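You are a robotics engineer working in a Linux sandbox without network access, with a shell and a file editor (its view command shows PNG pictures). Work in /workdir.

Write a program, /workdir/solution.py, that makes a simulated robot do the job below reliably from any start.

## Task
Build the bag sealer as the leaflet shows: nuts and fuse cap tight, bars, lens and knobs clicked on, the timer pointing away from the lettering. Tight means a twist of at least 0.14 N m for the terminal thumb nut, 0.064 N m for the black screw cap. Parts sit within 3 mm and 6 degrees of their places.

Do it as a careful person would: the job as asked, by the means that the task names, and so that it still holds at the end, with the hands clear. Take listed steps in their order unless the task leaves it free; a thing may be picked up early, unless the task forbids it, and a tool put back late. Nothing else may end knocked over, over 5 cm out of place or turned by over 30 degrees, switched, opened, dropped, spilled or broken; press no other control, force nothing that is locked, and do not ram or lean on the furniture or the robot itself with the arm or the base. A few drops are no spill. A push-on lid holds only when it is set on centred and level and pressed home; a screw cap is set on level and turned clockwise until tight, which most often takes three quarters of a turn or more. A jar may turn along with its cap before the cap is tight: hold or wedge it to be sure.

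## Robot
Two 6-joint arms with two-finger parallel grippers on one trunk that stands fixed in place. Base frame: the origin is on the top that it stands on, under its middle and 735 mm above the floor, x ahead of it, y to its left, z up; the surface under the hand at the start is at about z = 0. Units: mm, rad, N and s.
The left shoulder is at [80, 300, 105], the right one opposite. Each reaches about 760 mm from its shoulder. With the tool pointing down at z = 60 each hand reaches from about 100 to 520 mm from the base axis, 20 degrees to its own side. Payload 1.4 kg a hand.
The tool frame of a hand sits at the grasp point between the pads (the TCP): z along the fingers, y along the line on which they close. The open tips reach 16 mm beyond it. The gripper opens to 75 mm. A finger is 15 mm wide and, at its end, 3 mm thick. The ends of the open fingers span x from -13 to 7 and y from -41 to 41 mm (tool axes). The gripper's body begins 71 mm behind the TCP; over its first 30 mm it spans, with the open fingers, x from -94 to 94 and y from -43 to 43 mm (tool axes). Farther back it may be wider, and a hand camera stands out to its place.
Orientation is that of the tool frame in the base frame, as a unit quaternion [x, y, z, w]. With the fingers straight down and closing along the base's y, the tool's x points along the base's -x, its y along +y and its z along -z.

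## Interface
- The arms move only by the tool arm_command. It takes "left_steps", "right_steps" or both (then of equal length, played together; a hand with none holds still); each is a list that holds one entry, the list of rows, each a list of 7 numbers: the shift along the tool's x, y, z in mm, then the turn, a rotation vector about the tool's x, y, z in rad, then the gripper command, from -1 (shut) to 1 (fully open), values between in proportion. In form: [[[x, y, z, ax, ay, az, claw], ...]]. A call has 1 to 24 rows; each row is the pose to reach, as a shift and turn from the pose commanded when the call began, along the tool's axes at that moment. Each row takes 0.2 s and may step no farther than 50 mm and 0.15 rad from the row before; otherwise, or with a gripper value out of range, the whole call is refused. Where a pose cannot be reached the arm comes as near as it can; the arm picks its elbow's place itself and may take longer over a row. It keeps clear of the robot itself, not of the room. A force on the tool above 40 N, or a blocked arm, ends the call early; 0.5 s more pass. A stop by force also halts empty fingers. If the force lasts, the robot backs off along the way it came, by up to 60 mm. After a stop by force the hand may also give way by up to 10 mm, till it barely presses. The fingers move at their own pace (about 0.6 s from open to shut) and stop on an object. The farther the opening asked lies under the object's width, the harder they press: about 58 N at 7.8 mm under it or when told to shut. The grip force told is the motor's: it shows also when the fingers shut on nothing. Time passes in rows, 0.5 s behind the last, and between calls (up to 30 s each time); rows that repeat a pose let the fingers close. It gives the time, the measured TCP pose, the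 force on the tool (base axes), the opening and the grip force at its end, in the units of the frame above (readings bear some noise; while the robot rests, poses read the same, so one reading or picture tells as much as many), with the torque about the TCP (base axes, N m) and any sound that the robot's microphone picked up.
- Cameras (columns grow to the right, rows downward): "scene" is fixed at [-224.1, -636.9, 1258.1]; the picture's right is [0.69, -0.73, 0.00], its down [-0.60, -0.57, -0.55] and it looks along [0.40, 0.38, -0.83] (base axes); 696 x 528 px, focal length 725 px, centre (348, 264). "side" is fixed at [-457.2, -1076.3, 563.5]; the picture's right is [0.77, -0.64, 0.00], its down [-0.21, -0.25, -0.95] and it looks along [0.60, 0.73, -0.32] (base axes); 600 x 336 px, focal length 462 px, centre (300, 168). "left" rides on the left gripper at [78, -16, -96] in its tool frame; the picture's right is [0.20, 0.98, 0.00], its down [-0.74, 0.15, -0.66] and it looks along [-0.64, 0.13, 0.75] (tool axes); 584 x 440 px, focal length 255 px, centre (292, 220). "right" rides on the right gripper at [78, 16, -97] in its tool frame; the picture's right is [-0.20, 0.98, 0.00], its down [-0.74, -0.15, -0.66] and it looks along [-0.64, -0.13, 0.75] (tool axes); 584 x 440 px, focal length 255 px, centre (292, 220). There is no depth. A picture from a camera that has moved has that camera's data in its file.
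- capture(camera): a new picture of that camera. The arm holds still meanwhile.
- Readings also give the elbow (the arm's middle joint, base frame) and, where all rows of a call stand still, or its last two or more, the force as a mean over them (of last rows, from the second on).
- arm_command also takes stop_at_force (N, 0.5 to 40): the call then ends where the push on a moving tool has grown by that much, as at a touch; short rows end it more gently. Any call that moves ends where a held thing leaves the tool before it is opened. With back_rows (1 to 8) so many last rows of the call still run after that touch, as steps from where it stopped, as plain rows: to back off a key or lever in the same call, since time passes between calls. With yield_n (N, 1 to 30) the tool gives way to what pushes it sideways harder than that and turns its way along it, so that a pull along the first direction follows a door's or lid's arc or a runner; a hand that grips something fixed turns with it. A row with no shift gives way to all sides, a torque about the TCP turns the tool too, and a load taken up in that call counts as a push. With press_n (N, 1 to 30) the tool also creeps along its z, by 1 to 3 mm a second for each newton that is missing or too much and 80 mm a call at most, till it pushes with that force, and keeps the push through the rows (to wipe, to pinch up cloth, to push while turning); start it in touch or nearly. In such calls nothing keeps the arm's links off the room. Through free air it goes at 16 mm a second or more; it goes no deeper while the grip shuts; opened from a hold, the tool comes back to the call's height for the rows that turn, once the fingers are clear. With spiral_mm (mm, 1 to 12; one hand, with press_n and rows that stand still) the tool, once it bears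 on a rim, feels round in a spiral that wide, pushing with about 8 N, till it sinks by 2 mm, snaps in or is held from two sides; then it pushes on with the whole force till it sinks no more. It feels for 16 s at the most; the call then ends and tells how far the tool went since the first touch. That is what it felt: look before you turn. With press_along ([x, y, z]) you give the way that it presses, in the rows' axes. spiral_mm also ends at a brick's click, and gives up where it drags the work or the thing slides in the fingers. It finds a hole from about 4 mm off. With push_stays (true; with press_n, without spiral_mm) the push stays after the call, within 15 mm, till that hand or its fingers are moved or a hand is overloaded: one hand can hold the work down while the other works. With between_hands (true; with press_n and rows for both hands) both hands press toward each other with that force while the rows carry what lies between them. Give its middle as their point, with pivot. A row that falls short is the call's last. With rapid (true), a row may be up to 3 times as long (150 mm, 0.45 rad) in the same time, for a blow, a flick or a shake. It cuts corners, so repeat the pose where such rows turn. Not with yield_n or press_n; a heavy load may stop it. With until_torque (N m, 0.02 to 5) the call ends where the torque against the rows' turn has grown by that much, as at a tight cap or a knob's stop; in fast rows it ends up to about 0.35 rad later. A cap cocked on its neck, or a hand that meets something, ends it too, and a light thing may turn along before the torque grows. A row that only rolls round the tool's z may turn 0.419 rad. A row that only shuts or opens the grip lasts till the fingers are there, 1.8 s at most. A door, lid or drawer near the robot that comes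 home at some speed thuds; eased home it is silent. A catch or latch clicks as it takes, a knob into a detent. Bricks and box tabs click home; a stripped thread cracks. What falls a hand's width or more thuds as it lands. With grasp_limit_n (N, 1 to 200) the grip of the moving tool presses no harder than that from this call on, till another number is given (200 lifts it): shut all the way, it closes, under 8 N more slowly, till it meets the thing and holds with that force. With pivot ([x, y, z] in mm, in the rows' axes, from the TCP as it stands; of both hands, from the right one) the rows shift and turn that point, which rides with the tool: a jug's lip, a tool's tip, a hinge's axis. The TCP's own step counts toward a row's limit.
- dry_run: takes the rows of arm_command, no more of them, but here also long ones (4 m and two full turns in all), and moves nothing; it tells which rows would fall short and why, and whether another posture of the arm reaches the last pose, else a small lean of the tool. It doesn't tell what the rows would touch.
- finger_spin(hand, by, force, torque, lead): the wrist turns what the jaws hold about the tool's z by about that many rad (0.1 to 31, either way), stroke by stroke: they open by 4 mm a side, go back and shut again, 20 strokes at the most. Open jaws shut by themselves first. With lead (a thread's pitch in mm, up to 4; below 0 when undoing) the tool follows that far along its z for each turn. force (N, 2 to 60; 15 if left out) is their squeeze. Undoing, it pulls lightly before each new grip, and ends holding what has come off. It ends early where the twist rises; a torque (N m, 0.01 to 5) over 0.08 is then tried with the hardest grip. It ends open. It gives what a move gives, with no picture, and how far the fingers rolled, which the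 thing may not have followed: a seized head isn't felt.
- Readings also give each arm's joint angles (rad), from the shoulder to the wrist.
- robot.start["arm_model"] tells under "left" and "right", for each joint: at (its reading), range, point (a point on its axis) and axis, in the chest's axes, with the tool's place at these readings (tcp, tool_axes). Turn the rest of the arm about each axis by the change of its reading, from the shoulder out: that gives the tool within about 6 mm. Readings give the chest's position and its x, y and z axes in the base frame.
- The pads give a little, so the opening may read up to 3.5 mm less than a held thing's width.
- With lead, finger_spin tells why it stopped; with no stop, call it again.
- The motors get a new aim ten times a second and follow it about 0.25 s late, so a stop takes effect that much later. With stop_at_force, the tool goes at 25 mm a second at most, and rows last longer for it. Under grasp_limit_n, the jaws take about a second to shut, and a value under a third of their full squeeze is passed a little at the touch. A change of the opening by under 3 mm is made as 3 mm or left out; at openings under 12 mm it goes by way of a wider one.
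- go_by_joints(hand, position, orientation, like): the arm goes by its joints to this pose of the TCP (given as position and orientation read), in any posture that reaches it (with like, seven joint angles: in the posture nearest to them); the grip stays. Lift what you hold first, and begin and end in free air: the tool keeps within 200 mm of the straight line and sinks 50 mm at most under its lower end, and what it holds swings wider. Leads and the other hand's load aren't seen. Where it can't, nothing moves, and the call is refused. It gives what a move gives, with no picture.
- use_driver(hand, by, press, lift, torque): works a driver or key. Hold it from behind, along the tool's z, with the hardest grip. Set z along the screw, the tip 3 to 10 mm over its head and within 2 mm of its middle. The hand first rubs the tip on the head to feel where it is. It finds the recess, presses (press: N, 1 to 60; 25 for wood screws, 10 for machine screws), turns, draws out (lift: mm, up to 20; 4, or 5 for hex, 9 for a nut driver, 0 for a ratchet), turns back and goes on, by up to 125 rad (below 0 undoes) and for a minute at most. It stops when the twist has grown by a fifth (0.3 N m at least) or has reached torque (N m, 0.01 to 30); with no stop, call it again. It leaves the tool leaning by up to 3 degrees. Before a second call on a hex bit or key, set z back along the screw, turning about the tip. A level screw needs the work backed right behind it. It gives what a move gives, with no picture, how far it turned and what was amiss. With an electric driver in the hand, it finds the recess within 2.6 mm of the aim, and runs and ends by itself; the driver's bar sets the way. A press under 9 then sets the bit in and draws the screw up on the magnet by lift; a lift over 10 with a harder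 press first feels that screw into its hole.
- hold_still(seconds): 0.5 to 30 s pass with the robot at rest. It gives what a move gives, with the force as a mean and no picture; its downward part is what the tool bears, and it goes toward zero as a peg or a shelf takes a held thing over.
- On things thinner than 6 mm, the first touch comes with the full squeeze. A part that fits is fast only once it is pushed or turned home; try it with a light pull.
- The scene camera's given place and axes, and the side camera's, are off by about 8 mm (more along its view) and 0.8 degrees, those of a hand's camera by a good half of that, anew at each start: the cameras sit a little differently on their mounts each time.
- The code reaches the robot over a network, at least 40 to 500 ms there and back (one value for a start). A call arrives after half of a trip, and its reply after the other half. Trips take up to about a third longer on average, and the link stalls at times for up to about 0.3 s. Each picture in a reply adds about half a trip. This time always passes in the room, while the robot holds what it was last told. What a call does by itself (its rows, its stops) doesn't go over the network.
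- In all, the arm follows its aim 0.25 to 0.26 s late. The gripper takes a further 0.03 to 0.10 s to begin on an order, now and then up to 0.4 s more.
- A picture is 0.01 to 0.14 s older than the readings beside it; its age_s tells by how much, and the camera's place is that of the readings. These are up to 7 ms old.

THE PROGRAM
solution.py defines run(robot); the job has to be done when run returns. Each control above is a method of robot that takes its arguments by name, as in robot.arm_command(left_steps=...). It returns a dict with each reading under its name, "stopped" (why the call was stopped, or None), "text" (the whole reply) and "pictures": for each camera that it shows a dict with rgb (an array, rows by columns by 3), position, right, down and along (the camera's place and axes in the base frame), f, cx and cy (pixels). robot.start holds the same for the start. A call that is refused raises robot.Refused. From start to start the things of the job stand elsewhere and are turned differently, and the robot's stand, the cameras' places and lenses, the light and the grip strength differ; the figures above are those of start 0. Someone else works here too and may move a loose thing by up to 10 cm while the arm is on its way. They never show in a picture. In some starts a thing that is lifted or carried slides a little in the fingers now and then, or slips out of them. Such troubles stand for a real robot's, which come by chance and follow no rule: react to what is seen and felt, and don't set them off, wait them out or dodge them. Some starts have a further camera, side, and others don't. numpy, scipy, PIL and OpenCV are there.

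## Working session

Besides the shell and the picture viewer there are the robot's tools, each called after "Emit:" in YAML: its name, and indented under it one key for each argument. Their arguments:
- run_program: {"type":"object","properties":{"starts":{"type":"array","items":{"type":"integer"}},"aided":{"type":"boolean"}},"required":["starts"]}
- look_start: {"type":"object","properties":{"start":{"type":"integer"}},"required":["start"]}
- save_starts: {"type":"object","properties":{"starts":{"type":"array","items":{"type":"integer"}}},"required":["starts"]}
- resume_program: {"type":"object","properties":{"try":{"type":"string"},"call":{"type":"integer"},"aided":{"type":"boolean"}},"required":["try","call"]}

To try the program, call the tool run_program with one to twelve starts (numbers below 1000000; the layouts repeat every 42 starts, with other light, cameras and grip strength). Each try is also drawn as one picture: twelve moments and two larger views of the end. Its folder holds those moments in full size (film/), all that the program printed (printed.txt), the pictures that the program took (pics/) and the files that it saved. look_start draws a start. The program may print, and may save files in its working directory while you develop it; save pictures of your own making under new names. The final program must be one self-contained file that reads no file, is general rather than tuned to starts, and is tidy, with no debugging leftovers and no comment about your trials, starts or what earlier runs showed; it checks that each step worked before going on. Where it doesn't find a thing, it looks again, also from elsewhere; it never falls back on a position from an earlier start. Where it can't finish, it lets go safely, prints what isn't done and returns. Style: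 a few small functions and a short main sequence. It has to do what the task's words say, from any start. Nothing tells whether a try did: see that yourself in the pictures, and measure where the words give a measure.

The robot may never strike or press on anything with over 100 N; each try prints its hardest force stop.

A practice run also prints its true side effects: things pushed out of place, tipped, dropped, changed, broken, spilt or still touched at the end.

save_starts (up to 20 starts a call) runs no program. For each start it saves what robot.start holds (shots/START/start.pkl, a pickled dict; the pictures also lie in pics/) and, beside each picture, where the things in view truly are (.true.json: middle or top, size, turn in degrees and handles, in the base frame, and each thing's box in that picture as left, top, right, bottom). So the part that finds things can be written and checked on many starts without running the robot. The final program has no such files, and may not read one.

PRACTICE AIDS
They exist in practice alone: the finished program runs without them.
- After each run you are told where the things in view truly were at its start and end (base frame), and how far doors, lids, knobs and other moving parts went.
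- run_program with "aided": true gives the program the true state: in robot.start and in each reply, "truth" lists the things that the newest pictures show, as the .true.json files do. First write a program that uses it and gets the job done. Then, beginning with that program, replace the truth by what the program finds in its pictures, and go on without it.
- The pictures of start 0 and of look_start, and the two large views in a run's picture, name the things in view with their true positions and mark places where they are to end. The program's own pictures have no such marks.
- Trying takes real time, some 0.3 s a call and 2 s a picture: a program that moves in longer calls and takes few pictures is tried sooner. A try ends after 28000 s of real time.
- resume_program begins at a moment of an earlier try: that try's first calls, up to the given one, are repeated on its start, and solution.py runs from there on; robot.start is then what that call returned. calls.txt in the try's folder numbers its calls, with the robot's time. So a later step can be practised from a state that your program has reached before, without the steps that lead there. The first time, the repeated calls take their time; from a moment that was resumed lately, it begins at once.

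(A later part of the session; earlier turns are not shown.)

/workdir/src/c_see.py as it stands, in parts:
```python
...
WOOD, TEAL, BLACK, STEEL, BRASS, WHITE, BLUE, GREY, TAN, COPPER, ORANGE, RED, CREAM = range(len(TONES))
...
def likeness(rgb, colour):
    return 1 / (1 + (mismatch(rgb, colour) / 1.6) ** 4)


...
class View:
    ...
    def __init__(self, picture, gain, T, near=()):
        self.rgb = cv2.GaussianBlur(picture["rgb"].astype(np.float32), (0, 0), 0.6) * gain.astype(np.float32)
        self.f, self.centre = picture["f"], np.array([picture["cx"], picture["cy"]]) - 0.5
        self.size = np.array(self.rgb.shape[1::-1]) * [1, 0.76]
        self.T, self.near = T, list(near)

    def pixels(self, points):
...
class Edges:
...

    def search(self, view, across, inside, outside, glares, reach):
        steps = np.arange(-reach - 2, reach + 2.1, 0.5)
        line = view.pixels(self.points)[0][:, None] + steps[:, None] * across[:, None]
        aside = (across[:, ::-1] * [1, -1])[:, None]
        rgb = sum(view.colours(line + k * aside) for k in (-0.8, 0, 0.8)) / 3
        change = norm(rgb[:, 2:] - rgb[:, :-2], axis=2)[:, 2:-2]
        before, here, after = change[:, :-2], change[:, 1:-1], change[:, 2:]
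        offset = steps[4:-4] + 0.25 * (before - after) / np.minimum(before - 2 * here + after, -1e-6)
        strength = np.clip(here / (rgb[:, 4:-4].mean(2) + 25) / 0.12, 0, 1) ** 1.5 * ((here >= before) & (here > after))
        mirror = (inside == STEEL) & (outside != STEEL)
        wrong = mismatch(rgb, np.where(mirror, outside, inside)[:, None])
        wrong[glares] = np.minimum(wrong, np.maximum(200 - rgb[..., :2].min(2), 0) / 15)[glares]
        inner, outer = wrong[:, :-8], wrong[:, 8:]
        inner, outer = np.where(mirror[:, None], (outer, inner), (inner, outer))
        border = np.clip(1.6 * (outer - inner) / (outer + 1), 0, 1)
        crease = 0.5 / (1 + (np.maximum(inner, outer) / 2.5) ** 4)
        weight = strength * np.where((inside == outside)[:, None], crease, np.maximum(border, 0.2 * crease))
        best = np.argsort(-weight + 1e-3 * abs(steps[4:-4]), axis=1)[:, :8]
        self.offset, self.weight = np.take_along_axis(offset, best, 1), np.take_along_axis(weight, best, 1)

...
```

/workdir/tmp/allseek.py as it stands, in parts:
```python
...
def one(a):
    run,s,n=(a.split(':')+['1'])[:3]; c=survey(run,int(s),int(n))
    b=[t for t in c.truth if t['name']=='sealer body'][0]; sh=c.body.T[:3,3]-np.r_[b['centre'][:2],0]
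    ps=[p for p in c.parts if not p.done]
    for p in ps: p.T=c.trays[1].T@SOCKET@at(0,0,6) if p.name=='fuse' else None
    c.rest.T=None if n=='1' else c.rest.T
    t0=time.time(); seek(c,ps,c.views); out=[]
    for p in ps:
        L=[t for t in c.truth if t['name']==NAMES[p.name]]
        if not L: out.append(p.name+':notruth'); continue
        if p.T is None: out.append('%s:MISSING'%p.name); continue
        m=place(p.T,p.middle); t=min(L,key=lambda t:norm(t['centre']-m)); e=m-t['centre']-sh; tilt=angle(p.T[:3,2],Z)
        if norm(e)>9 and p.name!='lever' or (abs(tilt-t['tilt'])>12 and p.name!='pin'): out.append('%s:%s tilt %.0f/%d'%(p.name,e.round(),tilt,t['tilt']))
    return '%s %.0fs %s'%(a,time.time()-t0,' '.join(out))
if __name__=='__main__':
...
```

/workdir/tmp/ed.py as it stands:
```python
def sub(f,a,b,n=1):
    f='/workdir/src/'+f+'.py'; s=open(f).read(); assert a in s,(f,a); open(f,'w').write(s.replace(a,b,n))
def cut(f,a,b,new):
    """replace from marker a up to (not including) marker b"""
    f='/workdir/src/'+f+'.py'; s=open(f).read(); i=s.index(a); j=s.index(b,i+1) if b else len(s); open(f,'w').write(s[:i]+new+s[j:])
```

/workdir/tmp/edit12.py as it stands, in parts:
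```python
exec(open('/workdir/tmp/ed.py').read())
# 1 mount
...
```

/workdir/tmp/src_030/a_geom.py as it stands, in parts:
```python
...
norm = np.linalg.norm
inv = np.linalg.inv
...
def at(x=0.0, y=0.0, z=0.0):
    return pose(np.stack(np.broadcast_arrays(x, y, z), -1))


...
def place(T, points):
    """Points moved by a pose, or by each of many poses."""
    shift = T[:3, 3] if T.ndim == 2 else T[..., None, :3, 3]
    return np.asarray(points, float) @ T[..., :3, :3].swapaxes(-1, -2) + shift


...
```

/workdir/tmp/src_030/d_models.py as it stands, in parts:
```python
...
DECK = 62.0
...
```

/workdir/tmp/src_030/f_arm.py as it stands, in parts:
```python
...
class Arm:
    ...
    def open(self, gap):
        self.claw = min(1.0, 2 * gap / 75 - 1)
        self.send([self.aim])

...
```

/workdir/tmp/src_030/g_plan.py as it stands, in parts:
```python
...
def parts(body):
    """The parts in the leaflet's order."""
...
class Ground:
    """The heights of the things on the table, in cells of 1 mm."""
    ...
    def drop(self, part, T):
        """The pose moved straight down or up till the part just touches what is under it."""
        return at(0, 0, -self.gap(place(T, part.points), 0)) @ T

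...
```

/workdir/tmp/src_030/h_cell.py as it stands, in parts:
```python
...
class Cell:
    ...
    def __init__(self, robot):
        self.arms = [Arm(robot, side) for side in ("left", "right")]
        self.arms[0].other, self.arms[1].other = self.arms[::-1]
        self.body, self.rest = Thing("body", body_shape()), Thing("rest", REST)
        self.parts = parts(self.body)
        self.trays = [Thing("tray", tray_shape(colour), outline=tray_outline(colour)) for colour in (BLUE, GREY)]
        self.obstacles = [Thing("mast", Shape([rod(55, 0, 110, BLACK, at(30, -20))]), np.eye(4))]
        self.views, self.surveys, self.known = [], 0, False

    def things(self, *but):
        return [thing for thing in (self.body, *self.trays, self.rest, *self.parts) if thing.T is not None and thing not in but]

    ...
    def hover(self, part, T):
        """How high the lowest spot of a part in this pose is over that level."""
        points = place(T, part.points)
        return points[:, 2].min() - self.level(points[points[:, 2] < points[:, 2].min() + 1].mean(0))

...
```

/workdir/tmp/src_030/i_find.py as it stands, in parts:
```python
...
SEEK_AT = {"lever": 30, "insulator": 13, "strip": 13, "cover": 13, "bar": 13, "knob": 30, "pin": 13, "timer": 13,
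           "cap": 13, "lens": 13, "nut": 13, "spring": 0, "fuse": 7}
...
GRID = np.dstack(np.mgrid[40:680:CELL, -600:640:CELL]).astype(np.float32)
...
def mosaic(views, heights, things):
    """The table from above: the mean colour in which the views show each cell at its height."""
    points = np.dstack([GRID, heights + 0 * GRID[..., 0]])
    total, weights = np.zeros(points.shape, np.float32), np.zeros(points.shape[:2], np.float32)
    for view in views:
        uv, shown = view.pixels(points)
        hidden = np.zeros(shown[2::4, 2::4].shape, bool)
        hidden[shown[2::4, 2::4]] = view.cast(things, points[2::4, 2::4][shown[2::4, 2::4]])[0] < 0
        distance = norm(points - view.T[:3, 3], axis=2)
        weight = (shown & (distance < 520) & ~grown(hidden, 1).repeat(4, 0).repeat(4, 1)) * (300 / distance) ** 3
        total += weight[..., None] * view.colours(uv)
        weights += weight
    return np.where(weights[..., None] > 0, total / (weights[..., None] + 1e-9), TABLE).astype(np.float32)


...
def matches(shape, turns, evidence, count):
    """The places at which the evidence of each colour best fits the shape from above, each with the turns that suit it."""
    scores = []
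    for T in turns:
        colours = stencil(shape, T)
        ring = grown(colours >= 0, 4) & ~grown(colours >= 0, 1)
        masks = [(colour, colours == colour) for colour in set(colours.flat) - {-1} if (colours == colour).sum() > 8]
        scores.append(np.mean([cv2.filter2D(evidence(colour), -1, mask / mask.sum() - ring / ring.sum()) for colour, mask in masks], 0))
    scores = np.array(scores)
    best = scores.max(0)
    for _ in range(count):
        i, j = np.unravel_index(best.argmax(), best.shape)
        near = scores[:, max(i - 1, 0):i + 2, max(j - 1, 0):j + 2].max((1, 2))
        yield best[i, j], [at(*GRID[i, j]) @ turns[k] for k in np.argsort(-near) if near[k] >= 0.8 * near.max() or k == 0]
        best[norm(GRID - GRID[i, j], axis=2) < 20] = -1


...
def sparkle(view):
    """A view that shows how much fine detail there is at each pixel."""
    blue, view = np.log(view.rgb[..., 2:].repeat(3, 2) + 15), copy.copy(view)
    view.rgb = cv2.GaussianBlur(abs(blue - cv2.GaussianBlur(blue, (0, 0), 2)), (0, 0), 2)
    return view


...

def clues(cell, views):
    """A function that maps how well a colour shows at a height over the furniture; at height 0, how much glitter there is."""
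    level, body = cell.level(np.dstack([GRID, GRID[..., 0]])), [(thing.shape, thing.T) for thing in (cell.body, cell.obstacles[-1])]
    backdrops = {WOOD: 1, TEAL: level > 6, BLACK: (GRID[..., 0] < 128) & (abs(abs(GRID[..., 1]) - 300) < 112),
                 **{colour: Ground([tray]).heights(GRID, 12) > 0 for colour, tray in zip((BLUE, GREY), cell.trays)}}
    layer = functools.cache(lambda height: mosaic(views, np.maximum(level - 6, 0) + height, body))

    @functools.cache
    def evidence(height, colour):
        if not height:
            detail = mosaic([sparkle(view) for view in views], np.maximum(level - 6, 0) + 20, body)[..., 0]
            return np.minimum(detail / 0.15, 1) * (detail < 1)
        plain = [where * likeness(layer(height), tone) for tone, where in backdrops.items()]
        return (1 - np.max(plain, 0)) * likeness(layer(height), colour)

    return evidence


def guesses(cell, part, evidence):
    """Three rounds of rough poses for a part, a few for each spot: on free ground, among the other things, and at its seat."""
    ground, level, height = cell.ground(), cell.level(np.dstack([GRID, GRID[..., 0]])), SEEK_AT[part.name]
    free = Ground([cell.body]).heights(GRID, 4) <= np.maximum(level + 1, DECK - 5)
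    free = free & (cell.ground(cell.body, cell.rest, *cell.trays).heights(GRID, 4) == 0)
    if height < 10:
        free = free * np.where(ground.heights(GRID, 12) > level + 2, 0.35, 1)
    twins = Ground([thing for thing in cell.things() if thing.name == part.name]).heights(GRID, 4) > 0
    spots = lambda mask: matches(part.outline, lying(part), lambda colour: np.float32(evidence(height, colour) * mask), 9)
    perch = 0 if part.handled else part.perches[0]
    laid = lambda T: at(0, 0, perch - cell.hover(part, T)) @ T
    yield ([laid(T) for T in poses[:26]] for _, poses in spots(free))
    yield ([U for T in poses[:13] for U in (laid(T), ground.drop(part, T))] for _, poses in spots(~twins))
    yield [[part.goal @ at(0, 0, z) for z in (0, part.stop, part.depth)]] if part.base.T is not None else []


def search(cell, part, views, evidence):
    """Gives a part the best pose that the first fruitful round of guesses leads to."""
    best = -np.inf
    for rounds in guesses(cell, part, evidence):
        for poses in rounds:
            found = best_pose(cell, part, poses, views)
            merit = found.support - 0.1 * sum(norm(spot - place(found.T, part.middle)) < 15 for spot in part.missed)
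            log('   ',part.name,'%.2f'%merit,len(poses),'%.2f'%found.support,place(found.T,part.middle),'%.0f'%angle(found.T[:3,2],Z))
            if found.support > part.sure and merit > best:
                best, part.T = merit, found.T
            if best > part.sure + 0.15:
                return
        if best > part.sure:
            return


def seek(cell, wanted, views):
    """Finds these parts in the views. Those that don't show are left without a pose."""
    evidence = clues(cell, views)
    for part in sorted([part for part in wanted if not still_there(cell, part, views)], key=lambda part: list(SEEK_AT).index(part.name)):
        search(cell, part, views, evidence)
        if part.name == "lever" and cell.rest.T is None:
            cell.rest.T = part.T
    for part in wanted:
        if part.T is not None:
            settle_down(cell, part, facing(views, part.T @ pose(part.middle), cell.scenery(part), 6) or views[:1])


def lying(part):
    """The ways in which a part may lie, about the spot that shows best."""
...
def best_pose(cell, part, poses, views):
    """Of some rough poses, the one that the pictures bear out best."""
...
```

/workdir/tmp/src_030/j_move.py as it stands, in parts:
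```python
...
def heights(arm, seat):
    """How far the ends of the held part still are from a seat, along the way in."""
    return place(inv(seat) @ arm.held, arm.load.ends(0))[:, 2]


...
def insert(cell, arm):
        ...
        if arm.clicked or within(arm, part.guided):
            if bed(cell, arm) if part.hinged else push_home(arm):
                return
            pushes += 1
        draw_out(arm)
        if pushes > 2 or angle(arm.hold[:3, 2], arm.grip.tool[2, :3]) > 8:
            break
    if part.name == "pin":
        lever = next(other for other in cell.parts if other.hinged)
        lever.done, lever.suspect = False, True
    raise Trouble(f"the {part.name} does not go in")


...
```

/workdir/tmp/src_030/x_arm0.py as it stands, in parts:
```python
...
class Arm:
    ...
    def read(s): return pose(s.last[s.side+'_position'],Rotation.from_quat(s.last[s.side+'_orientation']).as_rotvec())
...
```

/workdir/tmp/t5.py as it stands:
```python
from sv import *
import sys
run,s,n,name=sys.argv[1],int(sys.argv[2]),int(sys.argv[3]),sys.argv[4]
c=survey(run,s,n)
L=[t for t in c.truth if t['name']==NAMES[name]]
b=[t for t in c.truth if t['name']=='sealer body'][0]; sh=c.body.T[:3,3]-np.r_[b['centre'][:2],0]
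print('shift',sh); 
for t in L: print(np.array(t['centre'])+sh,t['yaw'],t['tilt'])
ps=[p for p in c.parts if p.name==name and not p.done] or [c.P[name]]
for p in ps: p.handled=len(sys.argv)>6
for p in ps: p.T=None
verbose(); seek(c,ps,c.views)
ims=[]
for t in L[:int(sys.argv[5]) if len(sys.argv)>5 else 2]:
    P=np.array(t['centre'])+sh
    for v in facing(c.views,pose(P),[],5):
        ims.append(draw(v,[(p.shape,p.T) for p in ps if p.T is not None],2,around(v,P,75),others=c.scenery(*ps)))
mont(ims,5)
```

View /workdir/tmp/m1.png

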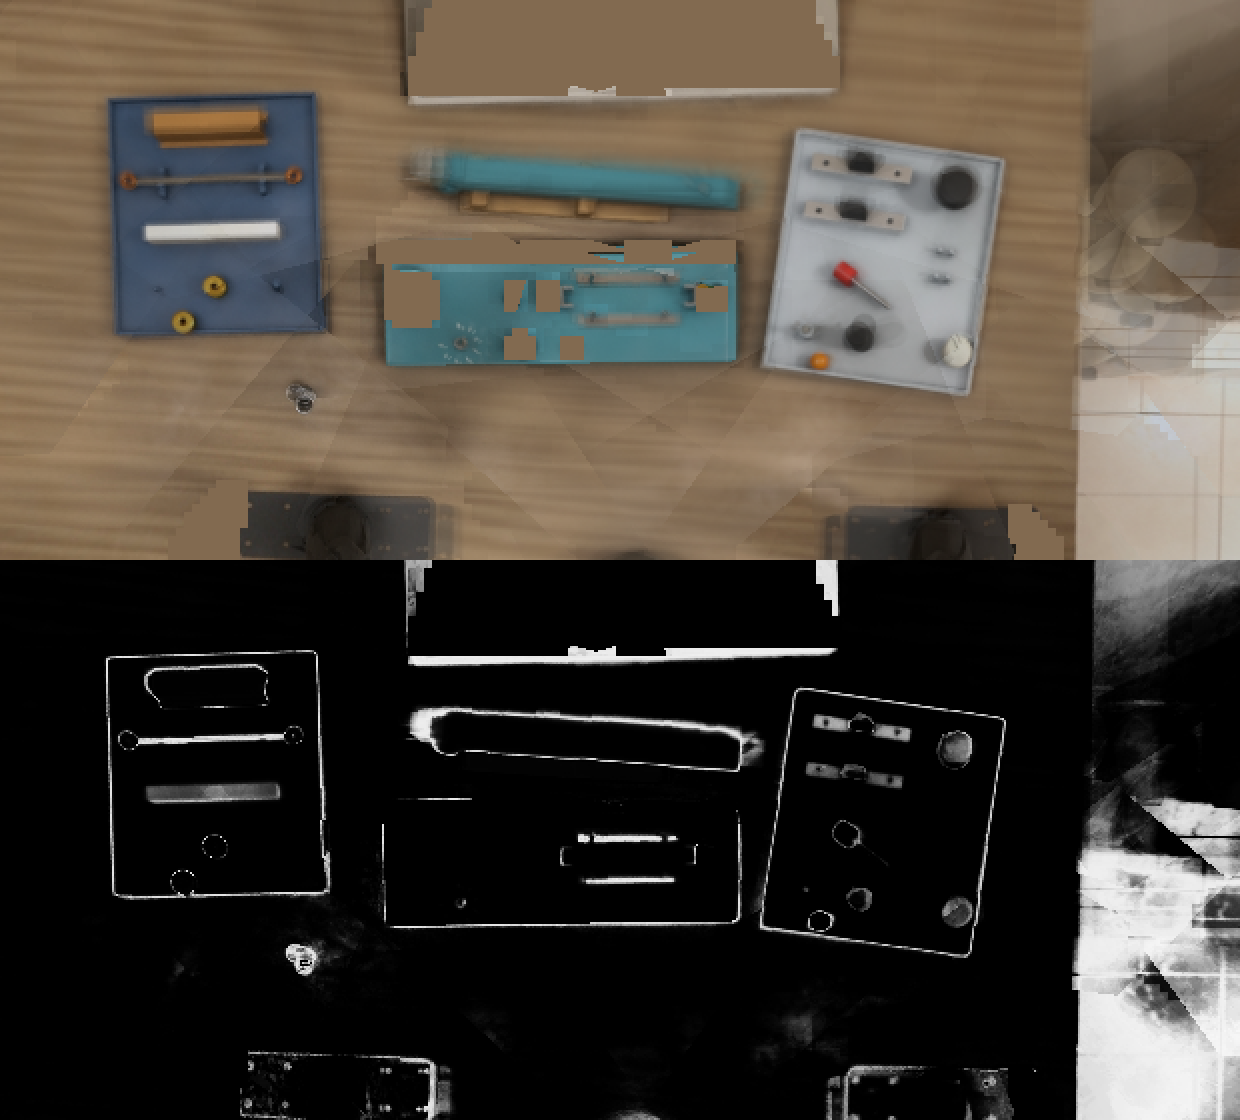

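View /workdir/tmp/m2.png

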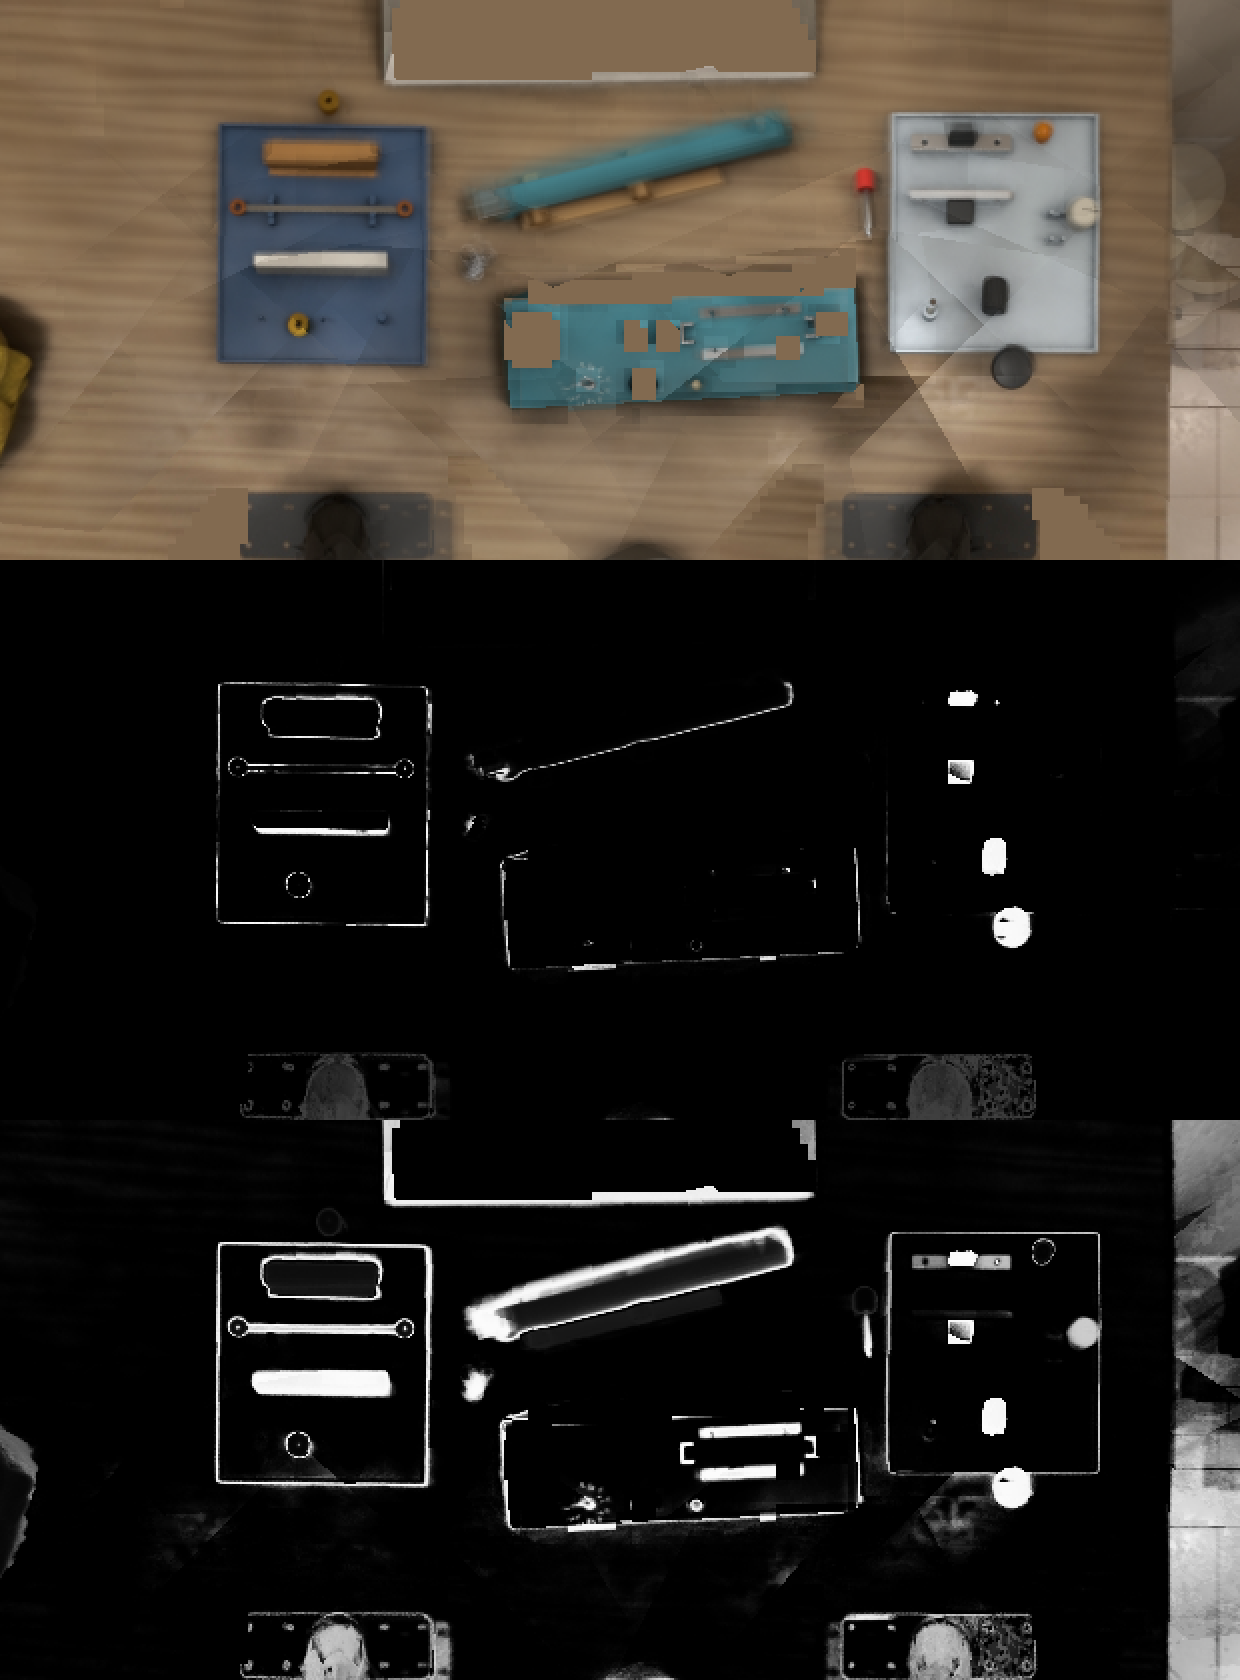

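```bash
cd /workdir; cat > tmp/edit14.py <<'EOF'
exec(open('/workdir/tmp/ed.py').read())
cut('i_find','def clues(','def search(','''def clues(cell, views):
    """A function that maps how well a colour shows at a height over the furniture; at height 0, how much glitter there is."""
    level, leaflet = cell.level(np.dstack([GRID, GRID[..., 0]])), cell.obstacles[-1]
    backdrops = {WOOD: 1, TEAL: level > 6, **{colour: Ground([tray]).heights(GRID, 12) > 0 for colour, tray in zip((BLUE, GREY), cell.trays)}}
    plain = lambda layer: np.max([where * likeness(layer, tone) for tone, where in backdrops.items()], 0)

    @functools.cache
    def layer(height):
        screens = [(thing.shape, thing.T) for thing in (cell.body, cell.lever, leaflet) if thing.T is not None]
        return mosaic(views if height else [sparkle(view) for view in views], np.maximum(level - 6, 0) + (height or 20), screens)

    @functools.cache
    def evidence(height, colour):
        feet = (GRID[..., 0] < 114) & (abs(abs(GRID[..., 1]) - 300) < 108)
        table = (cv2.blur(plain(layer(height or 13)), (45, 45)) > 0.4) & ~feet & (Ground([leaflet]).heights(GRID, 12) == 0)
        if not height:
            return table * np.minimum(layer(0)[..., 0] / 0.15, 1) * (layer(0)[..., 0] < 1)
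        return table * (1 - plain(layer(height))) * likeness(layer(height), colour)

    return evidence


def guesses(cell, part, evidence):
    """Two rounds of rough poses for a part, a few for each spot: at its seat or on free ground, and among the other things."""
    ground, level, height = cell.ground(), cell.level(np.dstack([GRID, GRID[..., 0]])), SEEK_AT[part.name]
    free = Ground([cell.body]).heights(GRID, 4) <= np.maximum(level + 1, DECK - 5)
    free = free & (cell.ground(cell.body, cell.rest, *cell.trays).heights(GRID, 4) == 0)
    if height < 10:
        free = free * np.where(ground.heights(GRID, 12) > level + 2, 0.35, 1)
    twins = Ground([thing for thing in cell.things() if thing.name == part.name]).heights(GRID, 4) > 0
    spots = lambda mask: matches(part.outline, lying(part), lambda colour: np.float32(evidence(height, colour) * mask), 9)
    perch = 0 if part.handled else part.perches[0]
    laid = lambda T: at(0, 0, perch - cell.hover(part, T)) @ T
    seated = [[part.goal @ at(0, 0, z) for z in (0, part.stop, part.depth)]] if part.handled and part.base.T is not None else []
    yield itertools.chain(seated, ([laid(T) for T in poses[:26]] for _, poses in spots(free)))
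    yield ([U for T in poses[:13] for U in (laid(T), ground.drop(part, T))] for _, poses in spots(~twins))


def buried(part, T, ground):
    """The share of a part that a pose away from its seat puts inside other things."""
    points = place(T, part.points)
    seated = part.handled and part.base.T is not None and norm((T - part.goal)[:3, 3]) < part.depth + 3
    return 0.0 if seated else (points[:, 2] < ground.heights(points, 0) - 4).mean()


''')
sub('i_find','''    best = -np.inf
    for rounds in guesses(cell, part, evidence):
        for poses in rounds:
            found = best_pose(cell, part, poses, views)
''','''    best, ground = -np.inf, cell.ground()
    for rounds in guesses(cell, part, evidence):
        for poses in rounds:
            found = best_pose(cell, part, poses, views)
            found.support -= buried(part, found.T, ground)
''')
sub('i_find',"'%.2f'%found.support,place(found.T,part.middle)","'%.2f'%found.support,'bur %.2f'%buried(part,found.T,ground),place(found.T,part.middle)")
sub('i_find','''        if part.name == "lever" and cell.rest.T is None:''','''        if part is cell.lever and cell.rest.T is None:''')
sub('h_cell','''        self.parts = parts(self.body)
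''','''        self.parts = parts(self.body)
        self.lever = self.parts[-1].base
''')
sub('j_move','''        lever = next(other for other in cell.parts if other.hinged)
        lever.done, lever.suspect = False, True''','''        cell.lever.done, cell.lever.suspect = False, True''')
EOF
cd tmp; python3 edit14.py; export OMP_NUM_THREADS=1; ls ../runs/*/survey*.pkl | sed 's/..\/runs\///; s/_start/:/; s/\/survey/:/; s/.pkl//' | tr '\n' ' '; python3 t5.py 030 23 1 timer; python3 t5.py 030 24 1 bar
```

```text
025:0:1 025:0:10 025:0:11 025:0:12 025:0:2 025:0:3 025:0:4 025:0:5 025:0:6 025:0:7 025:0:8 025:0:9 025:10:1 025:10:10 025:10:11 025:10:2 025:10:3 025:10:4 025:10:5 025:10:6 025:10:7 025:10:8 025:10:9 025:2:1 025:2:10 025:2:11 025:2:12 025:2:2 025:2:3 025:2:4 025:2:5 025:2:6 025:2:7 025:2:8 025:2:9 025:3:1 025:3:2 025:3:3 025:3:4 025:3:5 025:3:6 025:3:7 025:3:8 025:3:9 025:4:1 025:4:10 025:4:2 025:4:3 025:4:4 025:4:5 025:4:6 025:4:7 025:4:8 025:4:9 025:5:1 025:5:10 025:5:11 025:5:12 025:5:2 025:5:3 025:5:4 025:5:5 025:5:6 025:5:7 025:5:8 025:5:9 025:6:1 025:6:2 025:6:3 025:6:4 025:7:1 025:7:10 025:7:11 025:7:12 025:7:13 025:7:14 025:7:2 025:7:3 025:7:4 025:7:5 025:7:6 025:7:7 025:7:8 025:7:9 025:8:1 025:9:1 025:9:10 025:9:11 025:9:12 025:9:13 025:9:14 025:9:15 025:9:16 025:9:17 025:9:18 025:9:19 025:9:2 025:9:20 025:9:3 025:9:4 025:9:5 025:9:6 025:9:7 025:9:8 025:9:9 028:11:1 028:11:2 028:11:3 028:12:1 028:12:10 028:12:11 028:12:12 028:12:13 028:12:14 028:12:15 028:12:16 028:12:17 028:12:18 028:12:2 028:12:3 028:12:4 028:12:5 028:12:6 028:12:7 028:12:8 028:12:9 028:13:1 028:13:10 028:13:11 028:13:12 028:13:13 028:13:14 028:13:15 028:13:16 028:13:17 028:13:18 028:13:19 028:13:2 028:13:20 028:13:21 028:13:3 028:13:4 028:13:5 028:13:6 028:13:7 028:13:8 028:13:9 028:14:1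 028:15:1 028:15:2 028:15:3 028:16:1 028:16:10 028:16:11 028:16:12 028:16:13 028:16:14 028:16:15 028:16:16 028:16:2 028:16:3 028:16:4 028:16:5 028:16:6 028:16:7 028:16:8 028:16:9 028:17:1 028:17:2 028:18:1 028:18:2 028:19:1 028:20:1 028:20:10 028:20:11 028:20:12 028:20:13 028:20:14 028:20:15 028:20:16 028:20:17 028:20:18 028:20:19 028:20:2 028:20:3 028:20:4 028:20:5 028:20:6 028:20:7 028:20:8 028:20:9 028:21:1 028:22:1 028:22:10 028:22:11 028:22:12 028:22:13 028:22:14 028:22:15 028:22:16 028:22:2 028:22:3 028:22:4 028:22:5 028:22:6 028:22:7 028:22:8 028:22:9 030:12:1 030:13:1 030:13:2 030:16:1 030:16:10 030:16:2 030:16:3 030:16:4 030:16:5 030:16:6 030:16:7 030:16:8 030:16:9 030:20:1 030:22:1 030:22:2 030:22:3 030:23:1 030:23:2 030:24:1 030:24:2 030:24:3 030:24:4 030:25:1 030:25:2 030:25:3 030:25:4 030:25:5 030:25:6 030:25:7 030:26:1 030:26:10 030:26:2 030:26:3 030:26:4 030:26:5 030:26:6 030:26:7 030:26:8 030:26:9 030:27:1 030:27:2 030:27:3 030:27:4 030:27:5 030:27:6 030:27:7 030:27:8 030:27:9 030:28:1 030:28:2 030:28:3 030:28:4 030:28:5 030:28:6 030:28:7 030:28:8 030:28:9 030:29:1 030:29:2 shift [-3.4 -5.5  0. ]
[ 254.6 -317.5   15. ] -67.0 0
    timer 0.19 8 0.19 bur 0.01 [ 678.3 -152.4    9.7] 151
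    timer 0.18 10 0.18 bur 0.12 [ 675.6 -180.9    8.7] 90
    timer 0.18 7 0.18 bur 0.00 [ 198.7 -448.4   14. ] 75
    timer 0.16 14 0.16 bur 0.00 [ 285.6 -451.7   12. ] 73
    timer 0.10 7 0.10 bur 0.00 [ 181.4 -447.7   19.4] 72
    timer 0.25 10 0.25 bur 0.05 [665.1 221.4   7.2] 19
    timer 0.15 5 0.15 bur 0.02 [ 279.  -451.9   11.2] 69
    timer 0.07 8 0.07 bur 0.00 [ 334.3 -590.9   10.9] 9
    timer 0.16 7 0.16 bur 0.00 [  49.1 -447.8   16. ] 99
    timer 0.19 16 0.19 bur 0.01 [ 678.3 -152.4    9.7] 151
    timer 0.18 20 0.18 bur 0.12 [ 675.6 -180.9    8.7] 90
    timer 0.18 14 0.18 bur 0.00 [ 198.7 -448.4   14. ] 75
    timer -0.25 20 -0.25 bur 0.25 [202. 338.  14.] 90
    timer 0.15 26 0.15 bur 0.00 [ 287.8 -459.1    8.7] 14
    timer 0.10 14 0.10 bur 0.00 [ 181.4 -447.7   19.4] 72
    timer 0.25 20 0.25 bur 0.05 [665.1 221.4   7.2] 19
    timer 0.15 10 0.15 bur 0.02 [ 279.  -451.9   11.2] 69
    timer 0.07 16 0.07 bur 0.00 [ 334.3 -590.9   10.9] 9
shift [ 3.1  0.1 -0. ]
[ 391.1 -318.9   13. ] -90.0 98
[ 456.1 -319.9   21. ] -90.0 0
    bar 0.61 6 0.61 bur 0.00 [ 456.3 -322.2   20.7] 0
    bar 0.62 26 0.62 bur 0.00 [ 391.9 -321.    12.5] 111
      down bar True 0.3 0.4  0.69 0.62
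      down bar True 13.2 3.1  0.62 0.66
```

```bash
cd /workdir; cat > tmp/edit14.py <<'EOF'
exec(open('/workdir/tmp/ed.py').read())
sub('i_find','''    level, leaflet = cell.level(np.dstack([GRID, GRID[..., 0]])), cell.obstacles[-1]
''','''    level, leaflet = cell.level(FLOOR), cell.obstacles[-1]
    beyond, aside = np.moveaxis(place(inv(leaflet.T), FLOOR), 2, 0)[:2]
    out = (beyond > -12) & (abs(aside) < 235) | (GRID[..., 0] < 114) & (abs(abs(GRID[..., 1]) - 300) < 108)
''')
sub('i_find','''        feet = (GRID[..., 0] < 114) & (abs(abs(GRID[..., 1]) - 300) < 108)
        table = (cv2.blur(plain(layer(height or 13)), (45, 45)) > 0.4) & ~feet & (Ground([leaflet]).heights(GRID, 12) == 0)
''','''        table = (cv2.blur(plain(layer(height or 13)), (45, 45)) > 0.58) & ~out
''')
sub('i_find','cell.level(np.dstack([GRID, GRID[..., 0]]))','cell.level(FLOOR)')
sub('i_find','''.astype(np.float32)


def grown''','''.astype(np.float32)
FLOOR = np.dstack([GRID, 0 * GRID[..., 0]])


def grown''')
sub('i_find','points = np.dstack([GRID, heights + 0 * GRID[..., 0]])','points = FLOOR + np.multiply.outer(heights, Z)')
EOF
cd tmp; python3 edit14.py; export OMP_NUM_THREADS=1; python3 t5.py 030 23 1 timer; time python3 allseek.py 030:{12,13,16,20,22,23,24,25,26,27,28,29} 025:{0,2,3,4,5,6,7,8,9,10} 028:{11,14,15,17,18,19,21}
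```

```text
shift [-3.4 -5.5  0. ]
[ 254.6 -317.5   15. ] -67.0 0
    timer 0.07 14 0.07 bur 0.00 [ 347.1 -538.9   10.6] 8
    timer 0.06 6 0.06 bur 0.00 [ 344.1 -562.8   11. ] 4
    timer 0.12 7 0.12 bur 0.00 [ 304.7 -451.1   15.2] 76
    timer 0.17 7 0.17 bur 0.00 [ 598.3 -461.2   11.7] 107
    timer 0.12 14 0.12 bur 0.00 [ 574.8 -467.7    7.8] 8
    timer 0.07 14 0.07 bur 0.09 [ 331.5 -458.     9.1] 93
    timer 0.13 7 0.13 bur 0.00 [ 619.8 -460.7   14.3] 106
    timer 0.07 7 0.07 bur 0.00 [ 348.6 -573.8   16.8] 89
    timer 0.56 14 0.56 bur 0.00 [ 246.5 -318.    14.2] 3
      bore timer [ -0.  -16.4]
      down timer True 3.3 1.0  0.56 0.56
030:12 56s lever:MISSING
030:13 76s lever:MISSING
030:16 57s lever:MISSING
030:20 55s lever:MISSING
030:22 52s lever:MISSING
030:23 58s strip:[ 9. -0. -0.] tilt 0/0 nut:[9. 1. 0.] tilt 0/0 nut:[10.  2.  0.] tilt 0/0 cover:[ 9. -1. -0.] tilt 0/0 timer:MISSING
030:24 60s 
030:25 77s lever:MISSING
030:26 52s cover:[-7.  7. -0.] tilt 0/0 lever:MISSING
030:27 58s lever:MISSING
030:28 45s 
030:29 57s insulator:[-12.   3.  -0.] tilt 0/0 strip:[-12.   5.  -0.] tilt 0/0 nut:[-14.   2.   0.] tilt 0/0 nut:[-7.  9. -1.] tilt 28/30 cover:[-12.   7.  -0.] tilt 0/0 bar:[11.  6.  0.] tilt 0/0 bar:[11.  5.  0.] tilt 0/0 fuse:[9. 1. 0.] tilt 0/0 timer:[12.  3.  0.] tilt 0/0 lens:[10. -1.  0.] tilt 0/0 cap:[11.  3. -0.] tilt 90/90 lever:MISSING pin:[14.  3. -0.] tilt 90/1 knob:[14.  5. -0.] tilt 0/0
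025:0 89s lever:MISSING
025:2 87s lever:MISSING
025:3 77s lever:MISSING
025:4 63s lever:MISSING
025:5 69s lever:MISSING
Still running in the background as job /tmp/bash_jobs.1000/fabb5df00c93 (pid 13883).
```

```bash
kill -- -$(cat /tmp/bash_jobs.1000/fabb5df00c93/pid); cd /workdir; cat > tmp/edit14.py <<'EOF'
exec(open('/workdir/tmp/ed.py').read())
cut('i_find','''    plain = lambda layer''','def guesses(','''
    @functools.cache
    def layer(height):
        screens = [(thing.shape, thing.T) for thing in (cell.body, cell.lever, leaflet) if thing.T is not None]
        return mosaic(views if height else [sparkle(view) for view in views], np.maximum(level - 6, 0) + (height or 20), screens)

    @functools.cache
    def evidence(height, colour):
        if not height:
            return ~out * np.minimum(layer(0)[..., 0] / 0.15, 1) * (layer(0)[..., 0] < 1)
        plain = [where * likeness(layer(height), tone) for tone, where in backdrops.items()]
        return ~out * (1 - np.max(plain, 0)) * likeness(layer(height), colour)

    return evidence


''')
sub('i_find','''    spots = lambda mask: matches(part.outline, lying(part), lambda colour: np.float32(evidence(height, colour) * mask), 9)
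''','''    least = np.ones((1, 1) if part.name in ("strip", "fuse", "spring") else (3, 3))
    patches = functools.cache(lambda colour: cv2.morphologyEx(np.float32(evidence(height, colour)), cv2.MORPH_OPEN, least))
    spots = lambda mask: matches(part.outline, lying(part), lambda colour: np.float32(patches(colour) * mask), 9)
''')
sub('i_find','mask / mask.sum() - ring / ring.sum()','mask / mask.sum() - 1.5 * ring / ring.sum()')
EOF
cd tmp; python3 edit14.py; export OMP_NUM_THREADS=1; python3 t5.py 030 23 1 timer
python3 - <<'EOF'
s=open('/workdir/tmp/allseek.py').read()
s=s.replace("t0=time.time(); seek","cnt={}\n    def lg(*a):\n        if a[0]=='   ': cnt[a[1]]=cnt.get(a[1],0)+1\n    M.log=lg\n    t0=time.time(); seek").replace("norm(e)>9","norm(e)>17").replace("' '.join(out))","' '.join(out))+' | '+' '.join('%s%d'%(k,v) for k,v in cnt.items() if v>1+(k in('nut','bar')))")
open('/workdir/tmp/allseek.py','w').write(s)
EOF
timeout 560 python3 allseek.py 030:{12,13,16,20,22,23,24,25,26,27,28,29}
```

```text
shift [-3.4 -5.5  0. ]
[ 254.6 -317.5   15. ] -67.0 0
    timer 0.06 7 0.06 bur 0.00 [ 349.3 -534.1   11.2] 4
    timer 0.55 10 0.55 bur 0.00 [ 246.5 -318.    14.2] 3
    timer -0.12 9 -0.12 bur 0.20 [ 335.4 -459.6    6.7] 101
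    timer 0.10 2 0.10 bur 0.00 [ 299.3 -451.6   12.4] 76
    timer 0.07 3 0.07 bur 0.00 [ 334.4 -590.9   10.9] 10
    timer -0.01 11 -0.01 bur 0.12 [204.  352.6  18.3] 93
    timer 0.06 5 0.06 bur 0.00 [ 345.6 -553.    10.2] 6
    timer 0.29 14 0.29 bur 0.03 [302.7 306.7  13.3] 101
    timer 0.07 14 0.07 bur 0.00 [ 133.3 -163.8   12.9] 89
      bore timer [ -0.  -16.5]
      down timer True 3.3 1.0  0.56 0.56
030:12 62s  | bar8 knob9
030:13 62s  | bar10 timer2 spring9
030:16 41s  | spring9
030:20 41s  | 
030:22 43s  | 
030:23 45s  | timer9
030:24 54s  | bar6
030:25 62s  | bar10
030:26 40s  | lens2
030:27 44s  | 
030:28 48s  | 
030:29 47s  | 
```

```bash
cd /workdir; cat tmp/t13.py; cat tmp/t12.py; grep -n "spring" -A12 runs/030_start16/log.txt | grep -v "^.*    spring 0\|still\|down\|RES" | sed -n 1,10p; grep -n "plan spring\|TROUBLE\|dry" runs/030_start16/log.txt | tail -60 | cut -c1-200
```

```text
from sv import *
c=survey('030',16); p=c.P['spring']
for q in c.parts:
    if q is p: break
    q.done,q.T=True,q.goal
print(p.T[:3,3]); g=c.ground(p); np.set_printoptions(precision=2,suppress=True)
D=pickle.load(open('/workdir/runs/029_start16/dry.pkl','rb'))
for side in ('left','right'):
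    for sh in (0,8):
        print(side,sh,[(t,k*15,np.round(q[2],2)) for s,h,t,k,q,P,o,text in D if s==side and h==sh and 'every' in text][:60])
for arm in c.arms:
    R=[]
    for gr in p.grips:
        tools=p.T@p.symmetries@gr.tool; e=effort(arm,tools,g,17)
        for k in np.flatnonzero(np.isfinite(e)):
            q=arm.joints(tools[k]); balls=place(arm.chain.forward(q[None]),HAND[:,:3]*[1,arm.sign,1])
            R.append((e[k],gr.cost,TILTS[[h is gr for h in p.grips].index(True)%48],k*15,q,crowding(balls,arm,q[None])[0],crowding(balls,arm.other,posture(arm.other,*ASIDE)[None])[0]))
    for r in sorted(R,key=lambda r:r[0])[:8]: print(arm.side,'%.1f %.1f'%r[:2],*r[2:5],'%.1f %.1f'%r[5:])
from sv import *
import sys
for a in sys.argv[2:]:
    run,s=a.split(':'); c=survey(run,int(s)); name=sys.argv[1]
    for p in c.parts:
        if p.name==name: break
        p.done,p.T=True,p.goal
    verbose(); t0=time.time(); arm,grip,start,end,final=plan(c,p); tool=start@grip.tool
    q=arm.joints(tool)[None]; balls=place(arm.chain.forward(q),HAND[:,:3]*[1,arm.sign,1]); g=c.ground(p)
    print(a,place(p.T,p.middle),'tilt %.0f'%angle(p.T[:3,2],Z),'margin',[18-5*np.log(x) for x in (crowding(balls,arm,q),crowding(balls,arm.other,posture(arm.other,*ASIDE)[None]))],'clear',[g.clearance(tool,grip.width+k,1) for k in (0,6)],'y %.2f'%tool[2,1],'lean %.0f'%angle(tool[:3,2],-Z),'%.0fs'%(time.time()-t0))
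35-      bore timer [ -0.  -13.7]
37-      bore lens [ -0.  -30.6]
39-      bore cap [-0.  -9.3]
--
59-plan insulator left take 0.5 on 1.0 direct 1.5 spots 0 contact [ 0.   0.  10.5] tilt -7.5 inset 11
60-    dry False every row is in reach
61-    dry False every row is in reach
62-    dry False every row is in reach
63-    see h40 [77.] [ 0.1  0.7 -0.1 -0.  -0.2 -0.2] miss [ 5.8  1.  41.3 -0.  -0.4 -0.2]
--
60:    dry False every row is in reach
61:    dry False every row is in reach
62:    dry False every row is in reach
100:    dry True left hand would fall short: row 7, 8, 9 (row 7: joint 6 at its end (1 is at the shoulder); short by 31.0 mm an
102:    dry True left hand would fall short: row 7, 8, 9 (row 7: joint 6 at its end (1 is at the shoulder); short by 32.0 mm an
104:    dry False every row is in reach
105:    dry False every row is in reach
106:    dry False every row is in reach
140:    dry False every row is in reach
141:    dry False every row is in reach
142:    dry False every row is in reach
204:    dry False every row is in reach
205:    dry False every row is in reach
206:    dry False every row is in reach
280:    dry False every row is in reach
281:    dry False every row is in reach
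282:    dry False every row is in reach
318:    dry False every row is in reach
319:    dry False every row is in reach
320:    dry False every row is in reach
359:    dry False every row is in reach
360:    dry False every row is in reach
361:    dry False every row is in reach
406:plan spring left take 26.0 on 2.9 direct 28.9 spots 0 contact [ 0  0 31] tilt 30.0 inset 13
407:    dry False every row is in reach
408:    dry False every row is in reach
409:    dry False every row is in reach
415:TROUBLE the left arm touched something
458:plan spring left take 36.7 on 2.8 direct 39.5 spots 0 contact [ 0  0 31] tilt 15.0 inset 13
459:    dry True left hand would fall short: row 7, 8, 9 (row 7: the arm would meet the robot's body; short by 17.0 mm and 0.03
460:plan spring left take 35.0 on 5.9 direct 40.9 spots 0 contact [ 0  0 31] tilt 30.0 inset 13
461:    dry False left hand would fall short: row 7 (row 7: the arm would meet the robot's body; short by 11.0 mm and 0.035 rad;
462:    dry False every row is in reach
463:    dry False every row is in reach
469:TROUBLE the left arm touched something
521:plan spring left take inf on inf direct inf spots 0 contact [ 0  0 31] tilt -180.0 inset 7
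522:TROUBLE no hand can get the spring to its place
573:plan spring left take inf on inf direct inf spots 0 contact [ 0  0 31] tilt -180.0 inset 7
574:TROUBLE no hand can get the spring to its place
625:plan spring left take inf on inf direct inf spots 0 contact [ 0  0 31] tilt -180.0 inset 7
626:TROUBLE no hand can get the spring to its place
678:plan spring left take inf on inf direct inf spots 0 contact [ 0  0 31] tilt -180.0 inset 7
679:TROUBLE no hand can get the spring to its place
731:plan spring left take inf on inf direct inf spots 0 contact [ 0  0 31] tilt -180.0 inset 7
732:TROUBLE no hand can get the spring to its place
783:plan spring left take inf on inf direct inf spots 0 contact [ 0  0 31] tilt -180.0 inset 7
784:TROUBLE no hand can get the spring to its place
836:plan spring left take 30.6 on 8.9 direct 39.5 spots 160 contact [ 0  0 31] tilt 30.0 inset 13
837:    dry False left hand would fall short: row 7 (row 7: the arm would meet the robot's body; short by 9.0 mm and 0.017 rad; 
838:    dry False every row is in reach
839:    dry False every row is in reach
845:TROUBLE the left arm touched something
898:plan spring left take 33.2 on 10.0 direct 45.1 spots 160 contact [ 0  0 31] tilt 30.0 inset 13
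899:    dry False left hand would fall short: row 7 (row 7: the arm would meet the robot's body; short by 9.0 mm and 0.017 rad; 
900:    dry False every row is in reach
927:TROUBLE the fingers did not get round the spring
```

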